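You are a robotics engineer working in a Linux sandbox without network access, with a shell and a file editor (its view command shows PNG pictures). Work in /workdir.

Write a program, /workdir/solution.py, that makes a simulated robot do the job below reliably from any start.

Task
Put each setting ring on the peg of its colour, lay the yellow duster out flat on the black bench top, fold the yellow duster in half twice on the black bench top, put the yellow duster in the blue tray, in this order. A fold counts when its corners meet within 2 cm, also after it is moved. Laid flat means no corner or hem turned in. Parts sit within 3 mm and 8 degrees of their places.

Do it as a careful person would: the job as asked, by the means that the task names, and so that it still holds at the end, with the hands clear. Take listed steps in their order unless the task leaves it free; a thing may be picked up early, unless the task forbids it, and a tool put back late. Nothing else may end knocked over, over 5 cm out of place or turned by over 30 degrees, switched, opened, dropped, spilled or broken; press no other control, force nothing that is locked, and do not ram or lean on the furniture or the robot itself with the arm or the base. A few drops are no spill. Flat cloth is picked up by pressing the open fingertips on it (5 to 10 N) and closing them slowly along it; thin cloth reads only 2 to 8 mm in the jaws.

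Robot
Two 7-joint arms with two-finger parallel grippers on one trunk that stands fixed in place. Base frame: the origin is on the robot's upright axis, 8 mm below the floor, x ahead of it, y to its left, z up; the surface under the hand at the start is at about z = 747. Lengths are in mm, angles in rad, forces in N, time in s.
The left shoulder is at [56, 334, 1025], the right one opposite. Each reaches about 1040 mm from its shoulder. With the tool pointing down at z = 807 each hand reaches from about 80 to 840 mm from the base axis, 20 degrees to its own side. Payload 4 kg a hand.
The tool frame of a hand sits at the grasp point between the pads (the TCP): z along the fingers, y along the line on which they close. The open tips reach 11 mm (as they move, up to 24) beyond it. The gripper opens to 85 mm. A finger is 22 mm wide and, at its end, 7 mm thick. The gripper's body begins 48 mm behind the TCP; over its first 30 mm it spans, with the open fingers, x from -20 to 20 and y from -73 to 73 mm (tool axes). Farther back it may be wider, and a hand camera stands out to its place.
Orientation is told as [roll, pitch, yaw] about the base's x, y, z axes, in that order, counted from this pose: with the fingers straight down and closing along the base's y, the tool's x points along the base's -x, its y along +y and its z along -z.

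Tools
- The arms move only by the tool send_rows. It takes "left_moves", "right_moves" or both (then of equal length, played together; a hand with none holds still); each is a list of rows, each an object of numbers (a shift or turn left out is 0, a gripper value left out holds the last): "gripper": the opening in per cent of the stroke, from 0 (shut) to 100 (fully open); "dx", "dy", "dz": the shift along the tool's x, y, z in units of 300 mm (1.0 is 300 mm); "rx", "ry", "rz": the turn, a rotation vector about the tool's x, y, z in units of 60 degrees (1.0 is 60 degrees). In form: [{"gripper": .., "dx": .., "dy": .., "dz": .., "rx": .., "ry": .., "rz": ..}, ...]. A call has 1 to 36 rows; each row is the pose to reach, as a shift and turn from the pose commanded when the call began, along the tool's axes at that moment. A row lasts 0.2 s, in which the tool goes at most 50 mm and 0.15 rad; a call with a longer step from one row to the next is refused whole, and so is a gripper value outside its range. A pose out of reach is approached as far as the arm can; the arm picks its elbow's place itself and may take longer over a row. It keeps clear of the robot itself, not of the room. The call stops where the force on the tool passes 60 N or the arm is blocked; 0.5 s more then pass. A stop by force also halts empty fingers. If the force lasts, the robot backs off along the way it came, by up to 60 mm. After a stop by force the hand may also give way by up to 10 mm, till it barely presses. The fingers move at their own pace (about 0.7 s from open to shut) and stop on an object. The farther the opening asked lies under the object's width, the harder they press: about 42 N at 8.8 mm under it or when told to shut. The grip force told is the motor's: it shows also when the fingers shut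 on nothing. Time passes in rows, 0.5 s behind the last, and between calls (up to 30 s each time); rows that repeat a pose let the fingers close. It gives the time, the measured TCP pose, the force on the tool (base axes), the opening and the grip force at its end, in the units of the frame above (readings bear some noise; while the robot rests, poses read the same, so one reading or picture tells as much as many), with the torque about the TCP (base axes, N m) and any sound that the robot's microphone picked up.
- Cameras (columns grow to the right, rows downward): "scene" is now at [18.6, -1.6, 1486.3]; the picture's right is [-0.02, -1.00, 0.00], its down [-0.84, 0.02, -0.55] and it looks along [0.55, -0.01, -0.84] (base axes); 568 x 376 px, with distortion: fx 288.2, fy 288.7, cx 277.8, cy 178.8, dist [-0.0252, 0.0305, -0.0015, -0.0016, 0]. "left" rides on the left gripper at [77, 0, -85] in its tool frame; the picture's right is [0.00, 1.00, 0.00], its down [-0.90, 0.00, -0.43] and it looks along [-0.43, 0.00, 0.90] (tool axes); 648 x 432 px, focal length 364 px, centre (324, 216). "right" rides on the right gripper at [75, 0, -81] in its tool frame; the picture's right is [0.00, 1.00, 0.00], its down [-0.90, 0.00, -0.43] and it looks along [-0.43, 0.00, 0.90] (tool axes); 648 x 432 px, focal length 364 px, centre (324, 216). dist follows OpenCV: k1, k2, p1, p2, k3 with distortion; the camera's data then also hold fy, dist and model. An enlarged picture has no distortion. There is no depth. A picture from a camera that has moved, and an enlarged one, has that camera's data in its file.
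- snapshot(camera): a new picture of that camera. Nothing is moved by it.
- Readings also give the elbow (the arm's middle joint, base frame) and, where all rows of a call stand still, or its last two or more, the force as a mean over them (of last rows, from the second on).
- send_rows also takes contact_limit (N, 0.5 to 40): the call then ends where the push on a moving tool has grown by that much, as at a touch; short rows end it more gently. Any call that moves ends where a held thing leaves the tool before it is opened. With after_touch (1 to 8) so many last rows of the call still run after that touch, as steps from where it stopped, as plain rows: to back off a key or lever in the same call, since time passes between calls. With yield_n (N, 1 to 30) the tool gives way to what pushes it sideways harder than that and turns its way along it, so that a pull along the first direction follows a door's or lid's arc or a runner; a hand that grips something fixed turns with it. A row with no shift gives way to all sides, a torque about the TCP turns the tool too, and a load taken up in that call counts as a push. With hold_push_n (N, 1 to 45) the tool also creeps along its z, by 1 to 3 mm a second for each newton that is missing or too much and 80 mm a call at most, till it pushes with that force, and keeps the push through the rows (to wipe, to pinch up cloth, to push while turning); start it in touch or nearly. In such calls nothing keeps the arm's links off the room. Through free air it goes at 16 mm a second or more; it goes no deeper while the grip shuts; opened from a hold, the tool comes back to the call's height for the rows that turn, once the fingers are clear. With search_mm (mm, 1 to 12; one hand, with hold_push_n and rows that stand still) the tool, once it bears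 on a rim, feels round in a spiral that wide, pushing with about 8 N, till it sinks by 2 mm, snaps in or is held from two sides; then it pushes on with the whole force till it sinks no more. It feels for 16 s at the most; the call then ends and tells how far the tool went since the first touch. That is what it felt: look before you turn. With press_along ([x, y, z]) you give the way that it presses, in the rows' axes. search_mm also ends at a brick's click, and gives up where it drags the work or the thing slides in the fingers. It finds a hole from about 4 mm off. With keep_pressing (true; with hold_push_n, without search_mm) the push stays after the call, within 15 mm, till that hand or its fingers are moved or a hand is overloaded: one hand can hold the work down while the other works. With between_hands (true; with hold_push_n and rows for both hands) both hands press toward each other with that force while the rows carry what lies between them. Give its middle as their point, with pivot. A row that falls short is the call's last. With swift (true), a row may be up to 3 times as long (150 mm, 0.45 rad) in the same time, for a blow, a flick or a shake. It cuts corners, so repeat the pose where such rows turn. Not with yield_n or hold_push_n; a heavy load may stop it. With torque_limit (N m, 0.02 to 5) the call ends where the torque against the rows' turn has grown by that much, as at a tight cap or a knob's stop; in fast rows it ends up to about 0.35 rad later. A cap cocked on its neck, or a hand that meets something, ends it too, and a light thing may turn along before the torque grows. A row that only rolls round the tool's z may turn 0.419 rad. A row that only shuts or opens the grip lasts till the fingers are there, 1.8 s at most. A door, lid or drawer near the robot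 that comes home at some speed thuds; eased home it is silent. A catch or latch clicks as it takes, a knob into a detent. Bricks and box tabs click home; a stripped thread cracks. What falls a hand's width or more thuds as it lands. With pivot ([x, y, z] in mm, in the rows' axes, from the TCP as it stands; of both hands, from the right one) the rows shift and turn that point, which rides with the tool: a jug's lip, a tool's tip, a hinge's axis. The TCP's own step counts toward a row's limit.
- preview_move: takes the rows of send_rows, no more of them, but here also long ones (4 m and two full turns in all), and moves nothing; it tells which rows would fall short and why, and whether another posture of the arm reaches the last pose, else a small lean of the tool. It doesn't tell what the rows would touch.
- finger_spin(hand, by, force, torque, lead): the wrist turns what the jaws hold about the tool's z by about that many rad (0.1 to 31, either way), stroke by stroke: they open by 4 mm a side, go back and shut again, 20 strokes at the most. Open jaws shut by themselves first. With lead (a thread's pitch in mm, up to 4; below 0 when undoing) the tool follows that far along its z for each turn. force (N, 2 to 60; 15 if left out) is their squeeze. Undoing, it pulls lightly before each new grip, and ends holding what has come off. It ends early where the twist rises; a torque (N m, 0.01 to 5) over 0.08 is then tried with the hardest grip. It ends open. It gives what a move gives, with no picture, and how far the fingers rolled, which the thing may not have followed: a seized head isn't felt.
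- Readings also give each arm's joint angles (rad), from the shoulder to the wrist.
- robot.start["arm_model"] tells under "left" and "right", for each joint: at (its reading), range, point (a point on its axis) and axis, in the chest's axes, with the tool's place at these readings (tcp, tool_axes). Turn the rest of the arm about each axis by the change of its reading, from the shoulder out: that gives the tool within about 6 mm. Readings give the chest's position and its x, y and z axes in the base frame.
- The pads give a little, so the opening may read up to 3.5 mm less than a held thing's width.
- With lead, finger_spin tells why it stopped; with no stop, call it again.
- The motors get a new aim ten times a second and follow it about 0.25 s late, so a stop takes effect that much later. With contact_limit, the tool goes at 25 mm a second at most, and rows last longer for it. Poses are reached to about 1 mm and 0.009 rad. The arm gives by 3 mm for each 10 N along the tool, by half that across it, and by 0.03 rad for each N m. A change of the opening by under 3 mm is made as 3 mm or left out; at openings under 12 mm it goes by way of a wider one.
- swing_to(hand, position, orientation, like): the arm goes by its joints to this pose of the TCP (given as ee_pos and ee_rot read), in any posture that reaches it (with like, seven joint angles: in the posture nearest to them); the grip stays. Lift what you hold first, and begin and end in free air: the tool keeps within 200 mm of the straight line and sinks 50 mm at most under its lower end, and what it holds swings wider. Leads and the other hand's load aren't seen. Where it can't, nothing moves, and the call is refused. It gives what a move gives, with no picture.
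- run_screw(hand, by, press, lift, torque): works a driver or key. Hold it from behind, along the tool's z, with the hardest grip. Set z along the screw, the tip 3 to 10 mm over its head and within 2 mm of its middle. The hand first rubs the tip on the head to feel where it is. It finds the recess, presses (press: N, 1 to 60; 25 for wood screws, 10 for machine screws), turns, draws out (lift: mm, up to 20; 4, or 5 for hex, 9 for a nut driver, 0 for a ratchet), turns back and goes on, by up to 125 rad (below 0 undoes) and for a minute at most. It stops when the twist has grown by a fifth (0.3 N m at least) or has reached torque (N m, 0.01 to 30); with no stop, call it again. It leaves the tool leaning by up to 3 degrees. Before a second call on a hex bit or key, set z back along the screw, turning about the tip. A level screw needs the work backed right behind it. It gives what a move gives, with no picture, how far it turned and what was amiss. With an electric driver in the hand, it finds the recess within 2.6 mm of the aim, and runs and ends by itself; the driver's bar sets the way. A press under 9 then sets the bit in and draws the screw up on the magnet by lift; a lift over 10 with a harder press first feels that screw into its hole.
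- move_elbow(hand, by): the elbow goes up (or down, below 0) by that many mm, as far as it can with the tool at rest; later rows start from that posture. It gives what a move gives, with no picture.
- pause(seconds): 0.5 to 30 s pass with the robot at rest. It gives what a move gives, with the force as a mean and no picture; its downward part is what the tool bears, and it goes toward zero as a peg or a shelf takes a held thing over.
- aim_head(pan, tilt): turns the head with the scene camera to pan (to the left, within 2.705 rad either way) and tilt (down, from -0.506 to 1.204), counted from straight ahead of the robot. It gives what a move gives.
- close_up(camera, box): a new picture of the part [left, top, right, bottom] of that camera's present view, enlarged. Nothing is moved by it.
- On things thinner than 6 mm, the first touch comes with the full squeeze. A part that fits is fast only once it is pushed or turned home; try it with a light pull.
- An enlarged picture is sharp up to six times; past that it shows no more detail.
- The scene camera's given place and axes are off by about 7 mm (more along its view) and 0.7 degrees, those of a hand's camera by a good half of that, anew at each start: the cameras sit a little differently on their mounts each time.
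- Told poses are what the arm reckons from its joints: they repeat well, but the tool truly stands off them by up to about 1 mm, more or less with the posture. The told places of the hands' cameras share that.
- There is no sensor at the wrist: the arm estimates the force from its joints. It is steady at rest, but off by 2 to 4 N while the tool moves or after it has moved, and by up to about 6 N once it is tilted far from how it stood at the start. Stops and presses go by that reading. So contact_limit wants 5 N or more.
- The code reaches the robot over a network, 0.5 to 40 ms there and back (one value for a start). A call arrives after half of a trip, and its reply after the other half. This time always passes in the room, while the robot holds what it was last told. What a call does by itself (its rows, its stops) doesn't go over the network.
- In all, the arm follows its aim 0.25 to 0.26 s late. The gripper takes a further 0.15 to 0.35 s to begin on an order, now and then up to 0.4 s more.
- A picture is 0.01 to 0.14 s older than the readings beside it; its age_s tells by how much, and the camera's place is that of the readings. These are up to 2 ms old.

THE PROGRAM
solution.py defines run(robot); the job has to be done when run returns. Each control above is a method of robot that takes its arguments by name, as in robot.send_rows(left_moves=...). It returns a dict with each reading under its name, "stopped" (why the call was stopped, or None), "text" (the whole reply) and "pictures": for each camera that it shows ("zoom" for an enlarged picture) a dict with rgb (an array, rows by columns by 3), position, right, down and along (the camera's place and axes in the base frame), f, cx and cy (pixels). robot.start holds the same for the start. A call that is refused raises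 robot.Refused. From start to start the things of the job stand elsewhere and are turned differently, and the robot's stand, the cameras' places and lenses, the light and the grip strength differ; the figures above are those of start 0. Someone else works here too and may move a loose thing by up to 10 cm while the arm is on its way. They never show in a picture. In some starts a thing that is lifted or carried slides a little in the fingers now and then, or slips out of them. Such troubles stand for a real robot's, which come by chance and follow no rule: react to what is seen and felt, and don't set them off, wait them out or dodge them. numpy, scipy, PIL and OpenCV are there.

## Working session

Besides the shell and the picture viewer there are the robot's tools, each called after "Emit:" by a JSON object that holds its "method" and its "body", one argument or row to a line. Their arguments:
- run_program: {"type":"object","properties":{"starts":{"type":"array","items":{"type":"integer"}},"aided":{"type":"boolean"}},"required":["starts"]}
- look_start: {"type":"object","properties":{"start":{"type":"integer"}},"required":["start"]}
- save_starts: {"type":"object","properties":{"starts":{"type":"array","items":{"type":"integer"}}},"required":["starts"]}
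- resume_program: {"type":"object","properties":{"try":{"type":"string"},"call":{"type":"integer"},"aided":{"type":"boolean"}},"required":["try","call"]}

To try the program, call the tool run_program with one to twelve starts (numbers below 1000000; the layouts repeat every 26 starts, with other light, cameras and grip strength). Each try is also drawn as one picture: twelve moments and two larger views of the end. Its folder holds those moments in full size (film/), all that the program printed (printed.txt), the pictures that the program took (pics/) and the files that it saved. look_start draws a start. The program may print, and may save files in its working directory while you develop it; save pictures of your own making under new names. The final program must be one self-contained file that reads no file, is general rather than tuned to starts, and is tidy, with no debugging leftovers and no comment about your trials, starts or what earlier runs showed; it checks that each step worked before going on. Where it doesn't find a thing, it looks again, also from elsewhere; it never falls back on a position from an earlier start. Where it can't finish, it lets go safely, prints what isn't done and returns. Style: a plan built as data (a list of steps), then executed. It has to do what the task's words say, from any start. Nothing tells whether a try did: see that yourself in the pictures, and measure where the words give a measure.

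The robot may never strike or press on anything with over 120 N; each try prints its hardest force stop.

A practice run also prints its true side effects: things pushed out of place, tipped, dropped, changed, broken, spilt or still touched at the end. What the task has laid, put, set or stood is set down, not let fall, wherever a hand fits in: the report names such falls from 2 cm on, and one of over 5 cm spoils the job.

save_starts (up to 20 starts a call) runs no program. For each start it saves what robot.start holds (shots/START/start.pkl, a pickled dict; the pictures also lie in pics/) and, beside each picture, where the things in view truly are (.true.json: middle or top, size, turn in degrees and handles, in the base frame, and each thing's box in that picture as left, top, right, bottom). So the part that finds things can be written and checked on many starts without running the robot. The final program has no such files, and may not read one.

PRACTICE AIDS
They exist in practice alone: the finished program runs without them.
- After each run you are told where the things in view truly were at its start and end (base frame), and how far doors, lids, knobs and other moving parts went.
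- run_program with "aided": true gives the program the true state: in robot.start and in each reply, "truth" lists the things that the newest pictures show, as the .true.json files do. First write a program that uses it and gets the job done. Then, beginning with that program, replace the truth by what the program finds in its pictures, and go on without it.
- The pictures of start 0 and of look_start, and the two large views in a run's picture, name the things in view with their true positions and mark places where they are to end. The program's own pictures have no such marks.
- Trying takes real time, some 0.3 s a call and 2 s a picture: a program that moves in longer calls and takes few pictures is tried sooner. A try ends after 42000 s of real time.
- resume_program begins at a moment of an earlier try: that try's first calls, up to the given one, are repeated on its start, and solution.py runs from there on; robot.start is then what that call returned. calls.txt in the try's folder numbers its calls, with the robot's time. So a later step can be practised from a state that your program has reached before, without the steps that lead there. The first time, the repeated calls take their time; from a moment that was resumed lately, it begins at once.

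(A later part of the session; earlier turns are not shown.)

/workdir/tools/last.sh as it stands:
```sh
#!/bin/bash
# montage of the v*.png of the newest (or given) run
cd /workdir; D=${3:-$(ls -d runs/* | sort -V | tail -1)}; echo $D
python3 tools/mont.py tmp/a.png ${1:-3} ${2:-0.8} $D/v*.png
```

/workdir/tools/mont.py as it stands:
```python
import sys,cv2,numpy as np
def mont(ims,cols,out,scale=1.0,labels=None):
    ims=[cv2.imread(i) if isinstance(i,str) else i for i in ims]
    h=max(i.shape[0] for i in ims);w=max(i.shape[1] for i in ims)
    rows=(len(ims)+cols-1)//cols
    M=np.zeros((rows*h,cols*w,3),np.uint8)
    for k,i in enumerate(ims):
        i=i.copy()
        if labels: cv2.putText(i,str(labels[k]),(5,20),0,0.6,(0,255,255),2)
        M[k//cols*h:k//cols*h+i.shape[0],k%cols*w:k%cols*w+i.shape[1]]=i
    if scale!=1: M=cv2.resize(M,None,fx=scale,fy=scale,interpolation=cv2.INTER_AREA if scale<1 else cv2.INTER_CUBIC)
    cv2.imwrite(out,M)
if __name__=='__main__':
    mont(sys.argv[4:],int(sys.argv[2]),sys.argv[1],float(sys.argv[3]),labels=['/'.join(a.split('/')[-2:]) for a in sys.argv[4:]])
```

View /workdir/tmp/a.png

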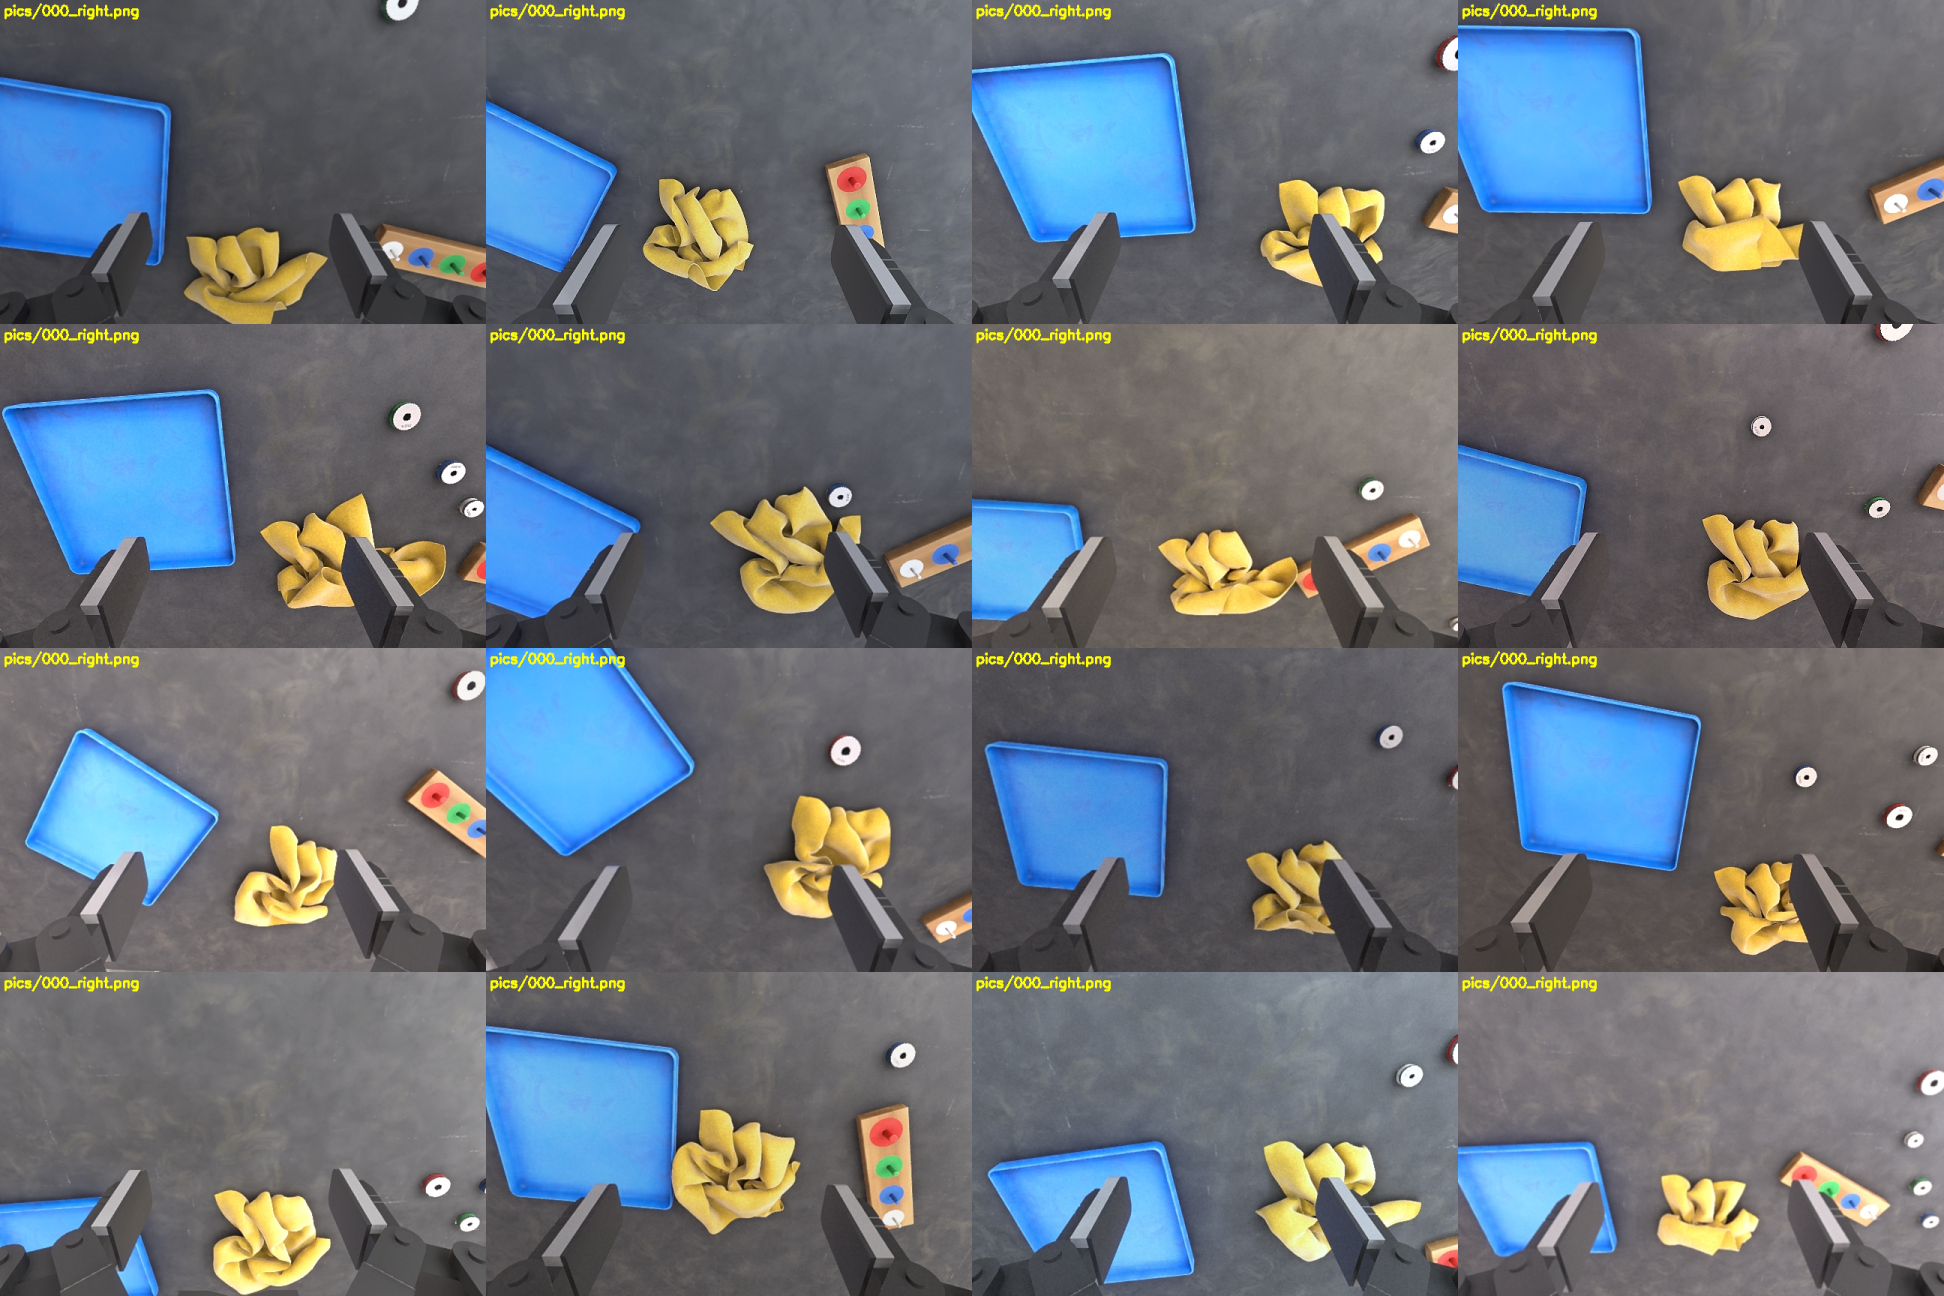

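View /workdir/tmp/b.png

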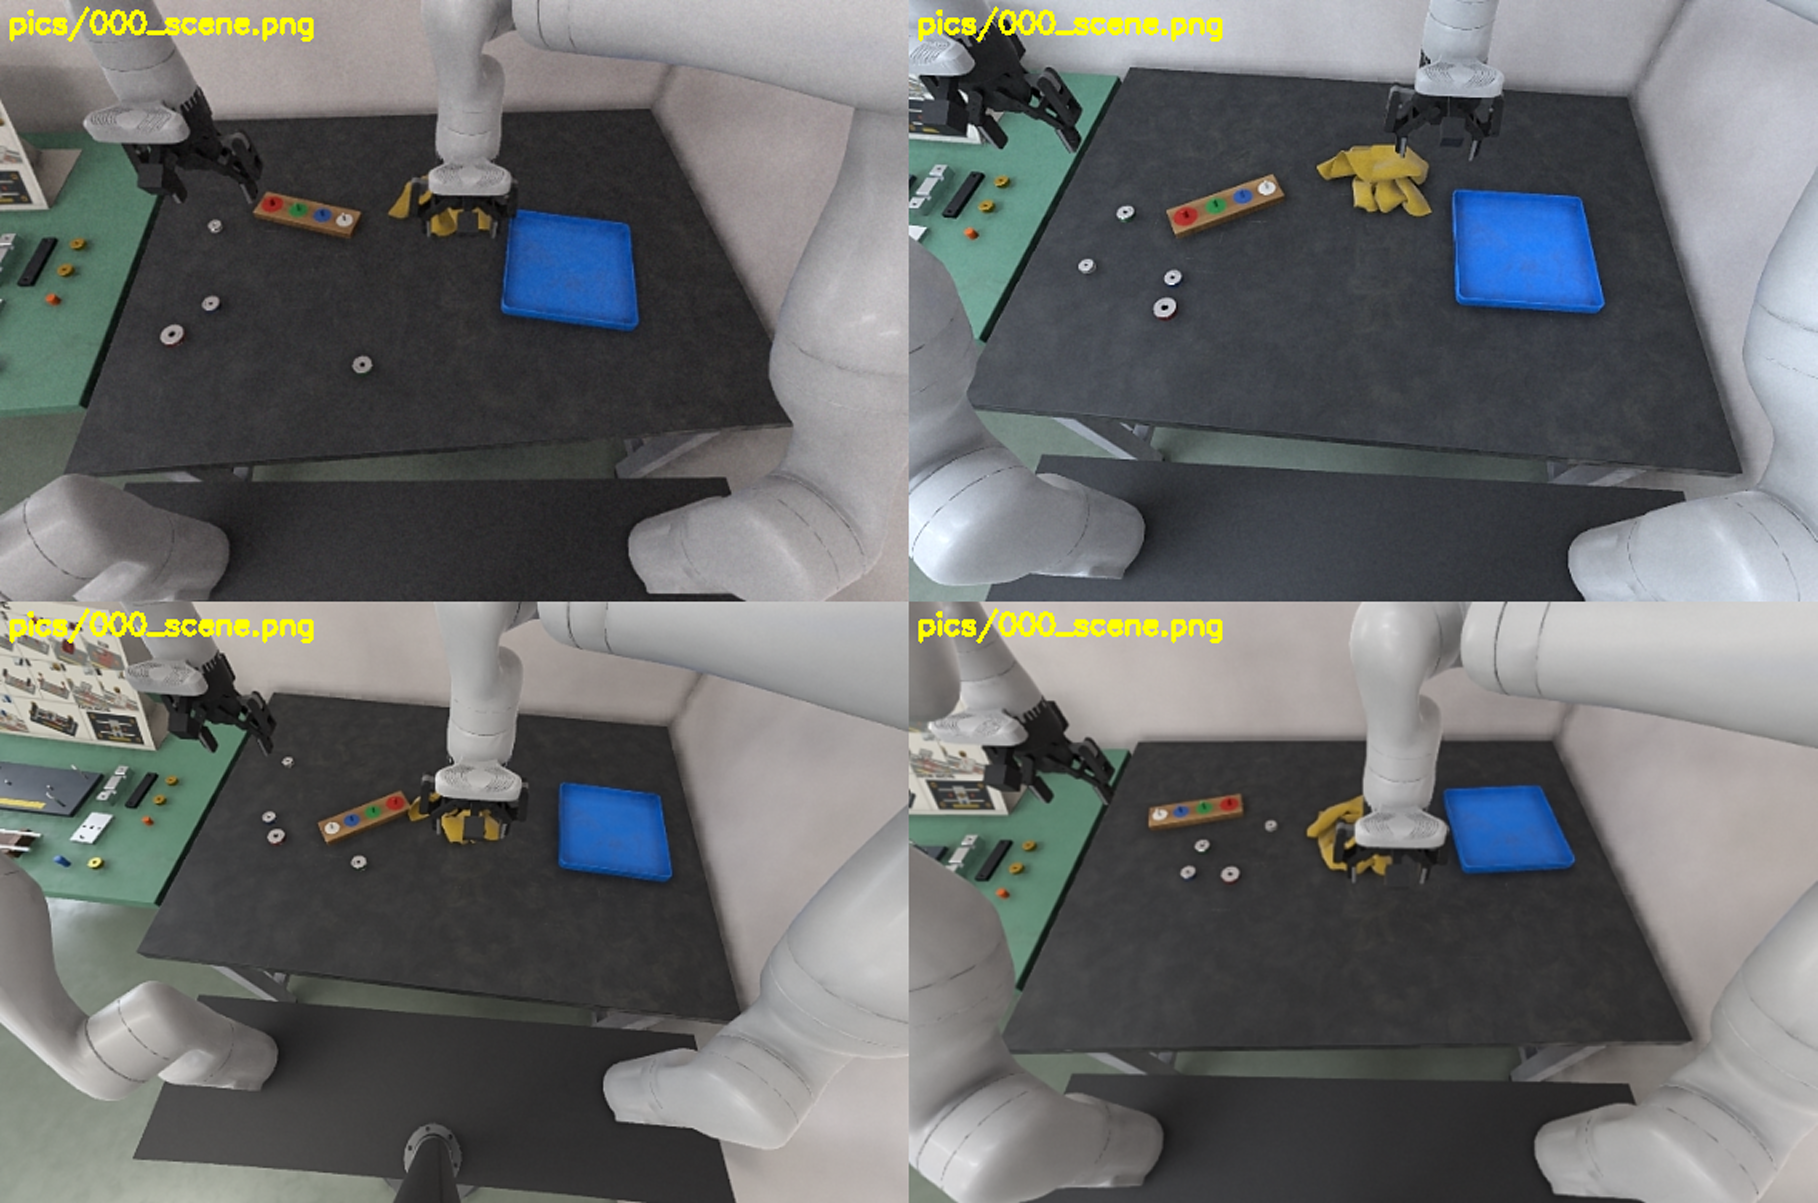

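```bash
cd /workdir; cat > src/10_head.py <<'E'
import itertools
from collections import namedtuple

import cv2
import numpy as np
from scipy import ndimage
from scipy.optimize import least_squares
from scipy.spatial.transform import Rotation

HANDS = ("left", "right")
SHOULDER = {"left": np.array([60.0, 330.0]), "right": np.array([60.0, -330.0])}
FINGERS_DOWN = np.diag([-1.0, 1.0, -1.0])
UP = np.array([0.0, 0.0, 1.0])
STROKE = 85.0
TIP = 24.5


class Setback(Exception):
    """A step did not come off; it may be tried again."""


def unit(v):
    v = np.asarray(v, float)
    return v / max(np.linalg.norm(v), 1e-9)


def heading(v):
    return float(np.arctan2(v[1], v[0]))


def toward(angle):
    return np.array([np.cos(angle), np.sin(angle)])


def left_of(v):
    return np.array([-v[1], v[0]])


def wrap(angle):
    return (angle + np.pi) % (2 * np.pi) - np.pi


def dist(a, b):
    return float(np.linalg.norm(np.asarray(a, float) - np.asarray(b, float)))

E
cat > src/20_arms.py <<'E'

# ---------------------------------------------------------------------------------------------
# Moving the arms
# ---------------------------------------------------------------------------------------------

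def pose(xy, z, yaw, lean=(0.0, 0.0)):
    """A tool pose as six numbers. The yaw is not wrapped, so that it tells the wrist's winding;
    lean is the way (base x, y) in which the hand's body tips from the vertical, in rad."""
    return np.array([xy[0], xy[1], z, yaw, lean[0], lean[1]], float)


def axes_of(p):
    tip_over = Rotation.from_rotvec([-p[5], p[4], 0.0])
    return (tip_over * Rotation.from_euler("z", p[3])).as_matrix() @ FINGERS_DOWN


def shifted(p, dxy=(0.0, 0.0), dz=0.0):
    return p + np.array([dxy[0], dxy[1], dz, 0.0, 0.0, 0.0])


def easy_yaw(hand, xy):
    """The yaw at which the wrist is in the middle of its range."""
    return np.pi + heading(np.asarray(xy)[:2] - SHOULDER[hand])


def wound(hand, xy, yaw):
    """The same yaw, counted so that it lies in the wrist's range."""
    middle = easy_yaw(hand, xy)
    return middle + wrap(yaw - middle)


class Arms:
    """Moves the hands through poses given in the base frame."""

    def __init__(self, robot):
        self.robot = robot
        self.state = robot.start

    def call(self, control, **arguments):
        try:
            self.state = getattr(self.robot, control)(**arguments)
        except self.robot.Refused as refusal:
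            raise Setback(f"{control} was refused: {refusal}")
        return self.state

    def position(self, hand):
        return np.array(self.state[hand + "_ee_pos"], float)

    def axes(self, hand):
        return Rotation.from_euler("xyz", self.state[hand + "_ee_rot"]).as_matrix() @ FINGERS_DOWN

    def width(self, hand):
        return self.state[hand + "_width"]

    def force(self, hand):
        return np.array(self.state.get(hand + "_mean force", self.state[hand + "_contact_force"]))

    def pose(self, hand):
        place, axes = self.position(hand), self.axes(hand)
        back = -axes[:, 2]
        lean = unit(back[:2]) * np.arccos(np.clip(back[2], -1, 1))
        upright = Rotation.from_rotvec([lean[1], -lean[0], 0.0]).as_matrix() @ axes
        roll = self.state[hand + "_joint angles"][6]
        rough = easy_yaw(hand, place) + (roll if hand == "right" else -roll)
        return pose(place, place[2], rough + wrap(heading(-upright[:, 0]) - rough), lean)

    def row(self, hand, target, opening):
        axes = self.axes(hand)
        shift = axes.T @ (target[:3] - self.position(hand)) / 300
        turn = Rotation.from_matrix(axes.T @ axes_of(target)).as_rotvec() / (np.pi / 3)
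        row = dict(zip(("dx", "dy", "dz", "rx", "ry", "rz"), map(float, [*shift, *turn])))
        if opening is not None:
            row["gripper"] = float(np.clip(100 * opening / STROKE, 0, 100))
        return row

    def follow(self, ways, step=42.0, turn=0.14, opening=None, **options):
        """Takes each hand in `ways` along its list of poses, in step with the other.
        Returns why the motion was stopped, or None."""
        hands = list(ways)
        knots = np.array([[self.pose(h), *ways[h]] for h in hands]).transpose(1, 0, 2)
        track = []
        for a, b in zip(knots, knots[1:]):
            rows = max(np.linalg.norm((b - a)[:, :3], axis=1).max() / step,
                       np.linalg.norm((b - a)[:, 3:], axis=1).max() / turn, 1)
            track.extend(np.linspace(a, b, int(np.ceil(rows)) + 1)[1:])
        for first in range(0, len(track), 36):
            part = track[first:first + 36]
            moves = {h + "_moves": [self.row(h, p[i], opening) for p in part]
                     for i, h in enumerate(hands)}
            stopped = self.call("send_rows", **moves, **options)["stopped"]
            if stopped and "contact_limit" in options:
                return stopped
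            if stopped:
                raise Setback(stopped)
            for i, h in enumerate(hands):
                miss = self.pose(h) - part[-1][i]
                if np.linalg.norm(miss[:3]) > 18 or np.linalg.norm(miss[3:]) > 0.1:
                    raise Setback(f"the {h} hand fell short of its pose")
            if first + 36 < len(track):
                rest = {h: [p[i] for p in track[first + 36:]] for i, h in enumerate(hands)}
                return self.follow(rest, step * 1.01, turn * 1.01, opening, **options)
        return None

    def move(self, hand, *poses, **options):
        return self.follow({hand: poses}, **options)

    def settle(self, targets, within=0.4):
        """Corrects the small errors that a move leaves."""
        for _ in range(3):
            off = {h: [p] for h, p in targets.items() if dist(self.position(h), p[:3]) > within}
            if not off:
                return
            self.follow(off)

    def rise(self, hands, by, **options):
        return self.follow({h: [shifted(self.pose(h), dz=by)] for h in hands}, **options)

    def grip(self, hands, *openings, **options):
        rows = [{"gripper": float(np.clip(100 * w / STROKE, 0, 100))} for w in openings]
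        return self.call("send_rows", **{h + "_moves": rows for h in hands}, **options)

E
cat > src/dev.py <<'E'

# ---- development harness (not part of the final program) ----
import time, pickle
A=np.array; rad=np.radians
np.set_printoptions(precision=1,suppress=True,linewidth=200)
class Dev:
    def __init__(s,robot,verbose=True):
        s._r=robot; s.Refused=robot.Refused; s.n=0; s.start=robot.start; s.T={}; s.v=verbose; s.log=open('log.txt','w'); s.cam=None; s.t0=time.time()
        if 'left_ee_pos' not in s.start: s.start=s.pause(seconds=0.5)
        s.note(s.start)
    def note(s,o):
        for x in o.get('truth',[]): s.T[x['name']]=x
    def say(s,*a):
        print(*a,file=s.log,flush=True)
        if s.v: print(*a)
    def __getattr__(s,name):
        def f(**k):
            t=time.time()
            try: o=getattr(s._r,name)(**k)
            except s._r.Refused as e:
                s.say('>> REFUSED',name,e); raise
            s.n+=1; s.note(o)
            if 'left_ee_pos' in o:
                ex=[l for l in o['text'].split('\n') if not l.startswith(('t:','left_','right_','chest','head pan','left joints','right joints'))]
                nr=len(k.get('left_moves',k.get('right_moves',[])))
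                s.say('>>',s.n,name[:5],nr,f"{time.time()-t:.0f}s t{o['t']}",*[f"| {h[0]} {o[h+'_ee_pos']} y{np.degrees(o[h+'_ee_rot'][2]):.0f} F{o.get(h+'_mean force',o[h+'_contact_force'])} w{o[h+'_width']} e{o[h+'_elbow'][1]:.0f} j{o[h+'_joint angles'][6]:.1f}" for h in HANDS if h+'_moves' in k or k.get('hand')==h or name=='pause'],*[e[:160] for e in ex])
            else: print('>>',s.n,name,k if name!='preview_move' else '',file=s.log,flush=True)
            return o
        return f
    def see(s,P=None,r=220,name='',cam='scene'):
        if P is None or s.cam is None or cam!='scene':
            o=s.snapshot(camera=cam); c=o['pictures'][cam]
            if cam=='scene': s.cam=c
        else: c=s.cam
        if P is not None:
            d=A(P,float)-c['position']; z=d@c['along']; u=c['cx']+c['f']*(d@c['right'])/z; v=c['cy']+c['f']*(d@c['down'])/z
            H,W=c['rgb'].shape[:2]; h=min(r*c['f']/z,H/2); w=min(h*1.5,W/2); u=np.clip(u,w,W-w); v=np.clip(v,h,H-h)
            o=s.close_up(camera=cam,box=[int(u-w),int(v-h),int(u+w),int(v+h)]); c=o['pictures']['zoom']
        cv2.imwrite(f'v{s.n:03d}_{name}.png',c['rgb'][:,:,::-1]); s.tell(name); return c
    def tell(s,name=''):
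        d=s.T.get('yellow duster')
        if d: s.say('   duster',name,A(d['own_corners']).astype(int).tolist(),'open',d['lies_open'],'top',d['top_z'],{k:v for k,v in d.items() if k not in('name','centre','corners','own_corners','lies_open','top_z')} or '')
    @property
    def C(s): return A(s.T['yellow duster']['own_corners'])[:,:2]
    @property
    def z(s): return s.T['black bench top']['top'][2]
E
cat > tools/exp.sh <<'E'
#!/bin/bash
# solution.py = library + harness + experiment on stdin
cd /workdir; cat src/[0-8]*.py src/dev.py - > solution.py; python3 -m py_compile solution.py
E
chmod +x tools/exp.sh
tools/exp.sh <<'E'
def run(robot):
    r=Dev(robot); a=Arms(r); z=r.z
    for h,s in (('left',1),('right',-1)):
        o=a.call('swing_to',hand=h,position=[330,s*400,1030],orientation=[0,0,float(np.pi)],like=[-0.25 if h=='left' else -0.25,0.15,0,1.9,0,1.1,0])
        print(o[h+'_joint angles'],o[h+'_elbow'],a.pose(h))
    a.call('aim_head',pan=0.0,tilt=0.95)
    r.see()
    for d in (100,75,65,55):
        ways={'left':[pose((400,50+d),z+60,rad(270))],'right':[pose((400,50-d),z+60,rad(90))]}
        print(d,r.preview_move(**{h+'_moves':[a.row(h,ways[h][0],None)] for h in HANDS})['text'])
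        try: a.follow(ways,opening=30)
        except Setback as e: print(e)
        print([a.state[h+'_joint angles'] for h in HANDS])
    r.see((400,50,z+150),300)
    for d in (130,):
        a.follow({'left':[pose((400,50+d),z+60,rad(270))],'right':[pose((400,50-d),z+60,rad(90))]})
    for x in (250,200,560):
        try: a.follow({'left':[pose((x,50+d),z+40,rad(270))],'right':[pose((x,50-d),z+40,rad(90))]})
        except Setback as e: print(e)
        print([a.state[h+'_joint angles'] for h in HANDS])
        r.see()
    a.follow({'left':[pose((560,50+d),z+140,rad(90))],'right':[pose((560,50-d),z+140,rad(270))]})
    for x in (250,200):
        try: a.follow({'left':[pose((x,50+d),z+40,rad(90))],'right':[pose((x,50-d),z+40,rad(270))]})
        except Setback as e: print(e)
        print([a.state[h+'_joint angles'] for h in HANDS])
    r.see()
    a.follow({'left':[pose((330,400),1030,np.pi)],'right':[pose((330,-400),1030,np.pi)]})
    print([a.state[h+'_joint angles'] for h in HANDS])
E
```

```text
(no output)
```

Emit:
{"method": "run_program", "body": {
  "starts": [3],
  "aided": true
}}

```text
start 3: the program ran to its end; ended at 43 s after 25 calls; force stops 0; side effects: none; picture: runs/006_start3/film.png
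truly, at the start (base frame, mm): wooden peg stand middle [649.0, 282.0, 751.0], turned 119.0 degrees; white-banded setting ring middle [493.0, 508.0, 739.0], turned 89.0 degrees; blue-banded setting ring middle [476.0, 345.0, 739.0], turned 65.0 degrees; green-banded setting ring middle [618.0, 474.0, 739.0], turned 40.0 degrees; red-banded setting ring middle [414.0, 344.0, 739.0], turned 134.0 degrees; yellow duster middle [741.0, -23.0, 754.0], its own corners [[682.0, 19.0, 733.0], [662.0, -119.0, 733.0], [776.0, 4.0, 793.0], [758.0, 110.0, 733.0]], 20% lying open; black bench top top [639.0, 21.0, 732.0], turned -92.0 degrees; tray top [576.0, -284.0, 736.0], turned -91.0 degrees; blue tray middle [576.0, -284.0, 745.0], turned -91.0 degrees
truly, at the end (base frame, mm): wooden peg stand middle [649.0, 282.0, 751.0], turned 119.0 degrees; white-banded setting ring middle [493.0, 508.0, 739.0], turned 89.0 degrees; blue-banded setting ring middle [476.0, 345.0, 739.0], turned 65.0 degrees; green-banded setting ring middle [618.0, 474.0, 739.0], turned 40.0 degrees; red-banded setting ring middle [414.0, 344.0, 739.0], turned 134.0 degrees; yellow duster middle [741.0, -23.0, 754.0], its own corners [[682.0, 19.0, 733.0], [662.0, -119.0, 733.0], [776.0, 4.0, 793.0], [758.0, 110.0, 733.0]], 20% lying open; black bench top top [639.0, 21.0, 732.0], turned -92.0 degrees; tray top [576.0, -284.0, 736.0], turned -91.0 degrees; blue tray middle [576.0, -284.0, 745.0], turned -91.0 degrees
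.0] w30.0 e-146 j-1.9
>> 15 send_ 4 1s t24.8 | l [250.3, 180.8, 772.0] y-90 F[-0.9, 1.6, 0.7] w30.0 e197 j-1.9 | r [249.9, -80.1, 772.0] y90 F[1.1, 0.5, 0.3] w30.0 e-129 j-2.1
[[0.744, 0.501, 0.101, 2.522, -0.361, 0.122, -1.868], [1.122, 0.562, 0.265, 2.3, -0.433, 0.321, -2.053]]
   duster  [[682, 19, 733], [662, -119, 733], [776, 4, 793], [758, 110, 733]] open 0.2 top 796.0 
>> 17 send_ 2 1s t27.1 | l [235.4, 178.5, 772.4] y-90 F[1.9, 0.3, 1.0] w30.0 e232 j-3.0 | r [226.1, -80.5, 771.5] y90 F[1.8, 0.3, 0.8] w30.0 e-128 j-2.1 left hand out of reach, approached as far as the arm can: row 1 (row 1: joint 4, 7 at its end (1 is at the shoulder); short by 10.0 mm and 0.0 rad)
the left hand fell short of its pose
[[0.522, 0.515, -0.232, 2.529, 0.73, 0.161, -3.016], [1.176, 0.552, 0.253, 2.342, -0.456, 0.291, -2.087]]
   duster  [[682, 19, 733], [662, -119, 733], [776, 4, 793], [758, 110, 733]] open 0.2 top 796.0 
>> 19 send_ 8 1s t29.4 | l [560.0, 180.4, 773.4] y-90 F[0.5, -0.3, 1.1] w30.0 e349 j-2.3 | r [559.9, -80.2, 770.7] y90 F[0.8, -0.3, 1.6] w30.0 e-138 j-1.8
[[-0.037, 0.906, -0.567, 1.559, 0.599, 0.852, -2.332], [0.635, 0.902, 0.316, 1.417, -0.321, 0.881, -1.799]]
   duster  [[682, 19, 733], [662, -119, 733], [776, 4, 793], [758, 110, 733]] open 0.2 top 796.0 
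>> 21 send_ 23 3s t34.5 | l [560.5, 179.3, 871.9] y90 F[0.9, 0.9, 0.1] w30.0 e449 j0.5 | r [559.5, -80.8, 872.2] y-90 F[0.8, 1.3, -0.1] w30.0 e-280 j0.8
>> 22 send_ 8 2s t37.5 | l [249.9, 179.9, 773.4] y90 F[0.5, 0.3, 0.9] w30.0 e364 j-0.6 | r [249.1, -79.3, 773.7] y-90 F[0.9, 0.1, 0.5] w30.0 e-192 j0.1
[[-0.082, 0.848, -1.108, 2.484, 1.361, 0.756, -0.559], [0.665, 0.586, -0.339, 2.271, 0.532, 0.367, 0.117]]
>> 23 send_ 2 1s t40.0 | l [225.6, 178.6, 773.0] y90 F[0.5, 1.0, -0.9] w30.0 e380 j-0.8 | r [200.4, -80.5, 771.8] y-90 F[1.3, 1.2, 0.0] w30.0 e-167 j-0.0 left hand out of reach, approached as far as the arm can: row 2 (row 2: joint 4 at its end (1 is at the shoulder); short by 26.0 mm and 0.0 rad)
the left hand fell short of its pose
[[-0.099, 1.21, -1.501, 2.531, 1.401, 1.236, -0.822], [0.857, 0.553, -0.26, 2.372, 0.545, 0.265, -0.038]]
   duster  [[682, 19, 733], [662, -119, 733], [776, 4, 793], [758, 110, 733]] open 0.2 top 796.0 
>> 25 send_ 12 2s t43.0 | l [329.2, 400.8, 1030.6] y-180 F[-0.2, 0.7, -0.1] w30.0 e638 j-0.9 | r [329.3, -400.0, 1029.8] y180 F[0.1, 0.8, -0.2] w30.0 e-331 j0.3
[[-1.314, 0.857, -2.061, 1.934, 0.74, 1.67, -0.853], [-0.274, -0.04, -0.01, 1.955, -0.003, 1.23, 0.264]]
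```

```bash
cd /workdir; tools/last.sh 3 1; head -c 2500 runs/006*/printed.txt
```

```text
runs/006_start3
>> 1 swing 0 4s t8.8 | l [329.8, 400.2, 1029.9] y-180 F[-0.6, 1.4, 1.0] w85.3 e336 j0.2
[0.037, -0.052, 0.286, 1.963, 0.012, 1.227, 0.243] [40.1, 335.8, 1445.0] [ 329.8  400.2 1029.9    3.1   -0.     0. ]
>> 2 swing 0 4s t15.9 | r [329.9, -400.2, 1030.1] y-180 F[0.8, 0.2, -0.2] w85.3 e-333 j0.3
[-0.11, -0.044, 0.147, 1.957, 0.003, 1.23, 0.26] [42.0, -332.9, 1445.0] [ 329.9 -400.2 1030.1    3.1    0.    -0. ]
>> 3 aim_h 0 1s t16.9
   duster  [[682, 19, 733], [662, -119, 733], [776, 4, 793], [758, 110, 733]] open 0.2 top 796.0 
100 every row is in reach
>> 6 send_ 12 2s t20.3 | l [399.6, 150.3, 790.7] y-90 F[-0.3, 2.2, -0.2] w30.0 e198 j-1.8 | r [401.8, -51.4, 790.3] y90 F[0.8, 0.3, -0.3] w30.0 e-127 j-2.0
[[0.62, 0.588, 0.19, 2.054, -0.216, 0.522, -1.841], [0.897, 0.675, 0.314, 1.873, -0.321, 0.642, -1.965]]
75 every row is in reach
>> 8 send_ 1 0s t21.0 | l [399.8, 124.9, 792.7] y-90 F[-0.7, 0.4, -0.6] w30.0 e183 j-1.9 | r [400.8, -25.0, 791.8] y90 F[1.1, 0.0, 0.9] w30.0 e-114 j-2.0
[[0.684, 0.6, 0.202, 2.011, -0.22, 0.553, -1.895], [0.939, 0.698, 0.318, 1.808, -0.323, 0.689, -2.007]]
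65 every row is in reach
>> 10 send_ 1 0s t21.7 | l [399.7, 115.3, 791.4] y-90 F[-0.2, 2.0, 0.8] w30.0 e176 j-1.9 | r [399.2, -14.8, 792.6] y90 F[1.6, 1.0, 0.2] w30.0 e-109 j-2.0
[[0.712, 0.609, 0.208, 2.004, -0.222, 0.548, -1.918], [0.958, 0.705, 0.323, 1.789, -0.323, 0.702, -2.028]]
55 every row is in reach
>> 12 send_ 1 0s t22.4 | l [399.7, 104.8, 792.8] y-90 F[1.0, 0.4, 1.5] w30.0 e171 j-1.9 | r [400.4, -5.2, 791.5] y90 F[0.5, 0.7, 0.5] w30.0 e-103 j-2.0
[[0.73, 0.618, 0.209, 1.974, -0.225, 0.578, -1.936], [0.972, 0.719, 0.325, 1.763, -0.325, 0.714, -2.042]]
   duster  [[682, 19, 733], [662, -119, 733], [776, 4, 793], [758, 110, 733]] open 0.2 top 796.0 
>> 14 send_ 2 1s t23.5 | l [399.6, 180.1, 791.3] y-90 F[-0.5, 1.4, 1.3] w30.0 e215 j-1.8 | r [399.1, -80.4, 792.2] y90 F[-0.1, 0.6, -1.0] w30.0 e-146 j-1.9
>> 15 send_ 4 1s t24.8 | l [250.3, 180.8, 772.0] y-90 F[-0.9, 1.6, 0.7] w30.0 e197 j-1.9 | r [249.9, -80.1, 772.0] y90 F[1.1, 0.5, 0.3] w30.0 e-129 j-2.1
[[0.744, 0.501, 0.101, 2.522, -0.361, 0.122, -1.868], [1.122, 0.562, 0.265, 2.3, -0.433, 0.321, -2.053]]
   duster  [[682, 19, 733], [662, -119, 733], [776, 4, 793], [758, 110, 733]] open 0.2 top 796.0 
>> 17 send_ 2 1s t27.1 | l [235.4, 178.5, 772.4] y-90 F[1.9, 0.3, 1.0] w30.0 e232 j-3.0 | r [226.1, -80.5, 771.5] y90 F[1.8, 0.3, 0.8] w30.0 e-128 j-2.1 left hand out of reach, approached as far as the arm can: row 1 (
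```

View /workdir/tmp/a.png

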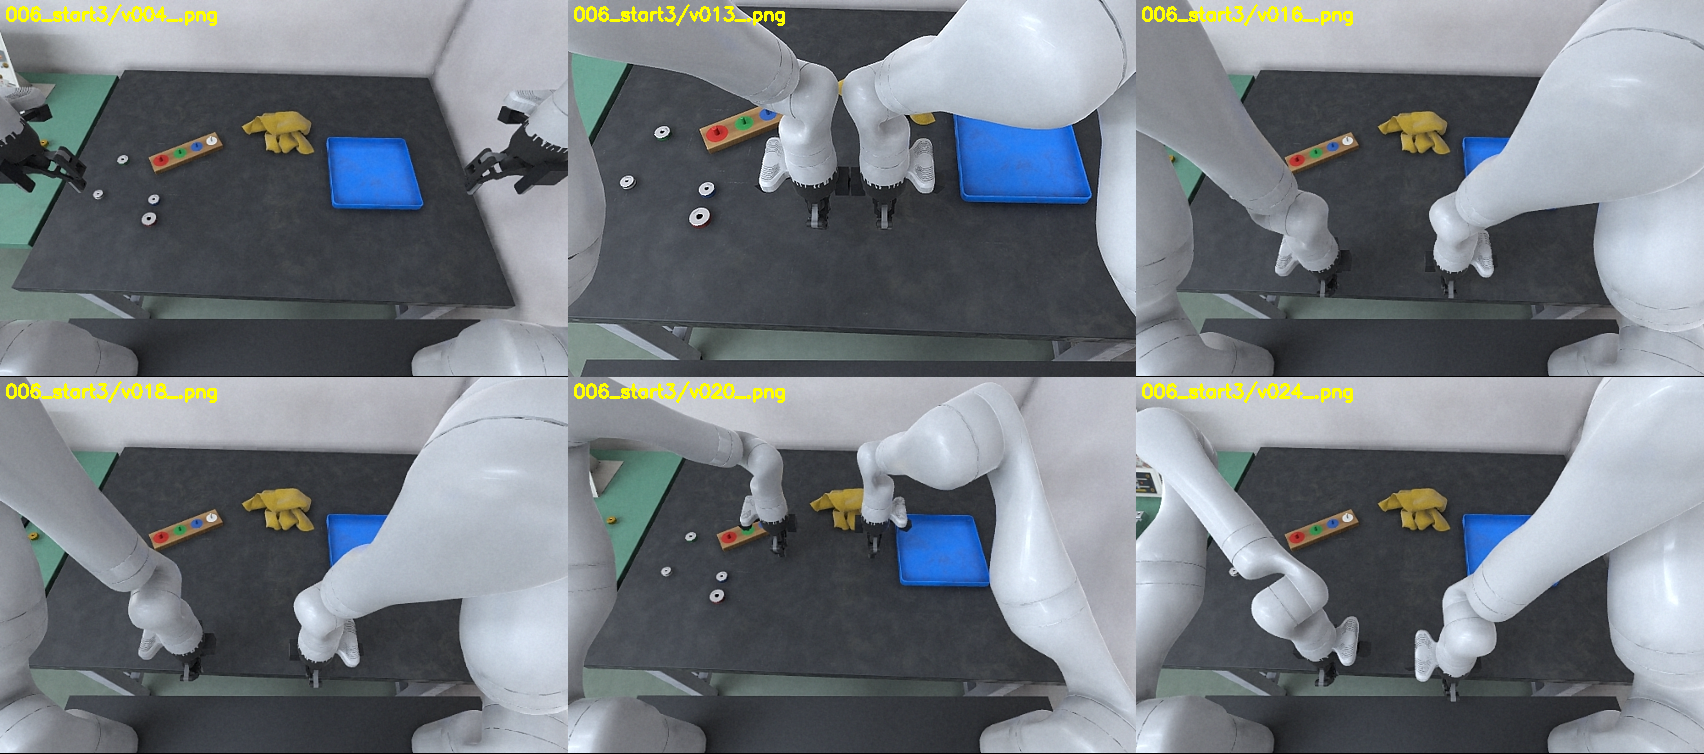

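```bash
cd /workdir; cat >> src/dev.py <<'E'
PARK={'left':pose((330,400),1030,np.pi),'right':pose((330,-400),1030,np.pi)}
def home(a):
    for h in HANDS:
        a.call('swing_to',hand=h,position=list(PARK[h][:3]),orientation=[0,0,float(np.pi)],like=[-0.25,0.15,0,1.9,0,1.1,0])
def park(a): a.follow({h:[PARK[h]] for h in HANDS})
def xpinch(r,a,grips,z,w=40,force=7,n=5,hover=110):
    """grips {hand:(xy,yaw)}"""
    a.follow({h:[pose(xy,z+hover,yaw),pose(xy,z+40,yaw)] for h,(xy,yaw) in grips.items()},opening=w)
    a.follow({h:[pose(xy,z+27,yaw)] for h,(xy,yaw) in grips.items()},step=7)
    a.grip(list(grips),w,*np.linspace(w,0,n),0,hold_push_n=force)
E
tools/exp.sh <<'E'
def run(robot):
    r=Dev(robot); a=Arms(r); z=r.z
    home(a); a.call('aim_head',pan=0.0,tilt=0.95)
    r.see((740,-20,z),150)
    C=r.C
    xpinch(r,a,{'right':(C[1]-16*toward(rad(215)),rad(125))},z)
    a.rise(['right'],30); r.see(cam='right')
    a.move('right',pose(C[1]+[-50,-60],z+90,rad(110)))
    r.see(); C=r.C
    xpinch(r,a,{'left':(C[0]-16*toward(rad(140)),rad(230))},z)
    a.rise(['left'],60); r.see(cam='left')
    def pair(pts,d=135,dy=0,**k):
        return a.follow({h:[pose((x,20+s*d),z+hh,rad(180+s*(90-dy))) for x,hh in pts] for h,s in (('left',1),('right',-1))},**k)
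    pair([(620,250)],d=115)
    pair([(590,370)],d=135)
    r.see((590,20,z+200),250,'hang')
    pair([(570,325),(310,70),(275,40)],step=28,dy=30)
    r.see((430,20,z),250,'laid'); r.see(cam='left'); r.see(cam='right')
    a.grip(HANDS,30)
    pair([(260,100)],d=145,dy=30)
    park(a)
    r.see((430,20,z),220,'laid')
E
```

```text
(no output)
```

Emit:
{"method": "run_program", "body": {
  "starts": [3],
  "aided": true
}}

```text
start 3: the program ran to its end; ended at 57 s after 28 calls; force stops 0; side effects: none; picture: runs/007_start3/film.png
truly, at the start (base frame, mm): wooden peg stand middle [649.0, 282.0, 751.0], turned 119.0 degrees; white-banded setting ring middle [493.0, 508.0, 739.0], turned 89.0 degrees; blue-banded setting ring middle [476.0, 345.0, 739.0], turned 65.0 degrees; green-banded setting ring middle [618.0, 474.0, 739.0], turned 40.0 degrees; red-banded setting ring middle [414.0, 344.0, 739.0], turned 134.0 degrees; yellow duster middle [741.0, -23.0, 754.0], its own corners [[682.0, 19.0, 733.0], [662.0, -119.0, 733.0], [776.0, 4.0, 793.0], [758.0, 110.0, 733.0]], 20% lying open; black bench top top [639.0, 21.0, 732.0], turned -92.0 degrees; tray top [576.0, -284.0, 736.0], turned -91.0 degrees; blue tray middle [576.0, -284.0, 745.0], turned -91.0 degrees
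truly, at the end (base frame, mm): wooden peg stand middle [649.0, 282.0, 751.0], turned 119.0 degrees; white-banded setting ring middle [493.0, 508.0, 739.0], turned 89.0 degrees; blue-banded setting ring middle [476.0, 345.0, 739.0], turned 65.0 degrees; green-banded setting ring middle [618.0, 474.0, 739.0], turned 40.0 degrees; red-banded setting ring middle [414.0, 344.0, 739.0], turned 134.0 degrees; yellow duster middle [401.0, 34.0, 736.0], its own corners [[307.0, 140.0, 749.0], [243.0, -131.0, 733.0], [586.0, -127.0, 741.0], [541.0, 221.0, 733.0]], 86% lying open; black bench top top [639.0, 21.0, 732.0], turned -92.0 degrees; tray top [576.0, -284.0, 736.0], turned -91.0 degrees; blue tray middle [576.0, -284.0, 745.0], turned -91.0 degrees
-180 j-1.2
>> 7 send_ 2 2s t21.4 | r [675.2, -109.5, 759.5] y125 F[-0.2, 1.5, 1.2] w39.9 e-177 j-1.2
>> 8 send_ 7 39s t33.9 | r [677.3, -108.1, 759.9] y125 F[0.91, 1.39, 6.7] w6.3 e-178 j-1.2
>> 9 send_ 1 4s t35.1 | r [675.0, -109.5, 784.2] y125 F[1.1, 1.0, 0.6] w2.1 e-180 j-1.2
   duster  [[682, 19, 733], [663, -113, 751], [771, 2, 793], [758, 110, 733]] open 0.21 top 794.0 
>> 11 send_ 3 4s t36.2 | r [611.7, -179.0, 822.1] y110 F[0.5, 0.8, -0.6] w2.1 e-208 j-1.3
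   duster  [[673, 10, 733], [599, -179, 789], [747, -25, 787], [789, 74, 733]] open 0.28 top 809.0 
>> 13 send_ 16 11s t40.1 | l [684.0, -1.0, 770.4] y-130 F[-0.5, 0.5, 1.7] w40.7 e133 j-1.3
>> 14 send_ 2 3s t41.2 | l [684.9, 0.5, 759.0] y-130 F[1.0, 1.0, 0.7] w40.7 e131 j-1.3
>> 15 send_ 7 14s t44.1 | l [687.6, -1.0, 758.3] y-130 F[0.84, -0.17, 6.41] w1.7 e132 j-1.3
>> 16 send_ 2 5s t45.0 | l [685.5, 0.4, 813.6] y-130 F[0.9, 1.7, -0.9] w1.7 e137 j-1.3
   duster  [[676, 7, 749], [599, -179, 789], [728, -7, 785], [793, 76, 733]] open 0.26 top 809.0 
>> 18 send_ 6 9s t46.7 | l [619.8, 135.1, 980.8] y-90 F[-0.5, 0.1, -1.7] w1.7 e204 j-1.8 | r [619.3, -95.1, 981.8] y90 F[1.4, 0.5, -0.9] w2.1 e-175 j-1.8
>> 19 send_ 4 7s t48.0 | l [589.9, 155.2, 1102.1] y-90 F[-0.1, 2.2, 0.1] w1.7 e225 j-1.8 | r [590.0, -114.6, 1102.7] y90 F[1.4, 1.8, -0.4] w2.1 e-199 j-1.8
   duster hang [[579, 147, 1029], [578, -111, 1069], [628, 135, 984], [616, 170, 853]] open 0.16 top 1090.0 
>> 21 send_ 20 21s t52.6 | l [276.1, 154.3, 771.7] y-120 F[0.4, -0.8, 1.9] w1.7 e189 j-1.5 | r [273.6, -116.4, 772.2] y120 F[0.6, 0.3, -0.2] w2.1 e-163 j-1.5
   duster laid [[301, 134, 745], [261, -120, 739], [585, -127, 741], [541, 221, 733]] open 0.85 top 760.0 
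   duster  [[301, 134, 745], [261, -120, 739], [585, -127, 741], [541, 221, 733]] open 0.85 top 760.0 
   duster  [[301, 134, 745], [261, -120, 739], [585, -127, 741], [541, 221, 733]] open 0.85 top 760.0 
>> 25 send_ 1 3s t54.0 | l [276.3, 154.2, 771.8] y-120 F[0.77, -0.8, 0.71] w29.6 e189 j-1.5 | r [273.8, -116.1, 772.4] y120 F[1.41, 0.15, -0.83] w30.0 e-163 j-1.5
>> 26 send_ 2 1s t54.9 | l [259.7, 165.2, 832.0] y-120 F[-0.1, 1.0, 1.0] w29.6 e242 j-1.6 | r [260.4, -125.1, 832.4] y120 F[-0.2, 0.1, -0.1] w30.0 e-213 j-1.6
>> 27 send_ 9 1s t57.4 | l [329.4, 399.0, 1031.0] y180 F[0.7, 1.3, -0.6] w29.6 e344 j0.2 | r [329.0, -399.6, 1030.3] y180 F[0.0, 1.0, -0.2] w30.0 e-384 j0.1
   duster laid [[307, 140, 749], [243, -131, 733], [586, -127, 741], [541, 221, 733]] open 0.86 top 759.0
```

```bash
cd /workdir; tools/last.sh 4 0.7
```

```text
runs/007_start3
```

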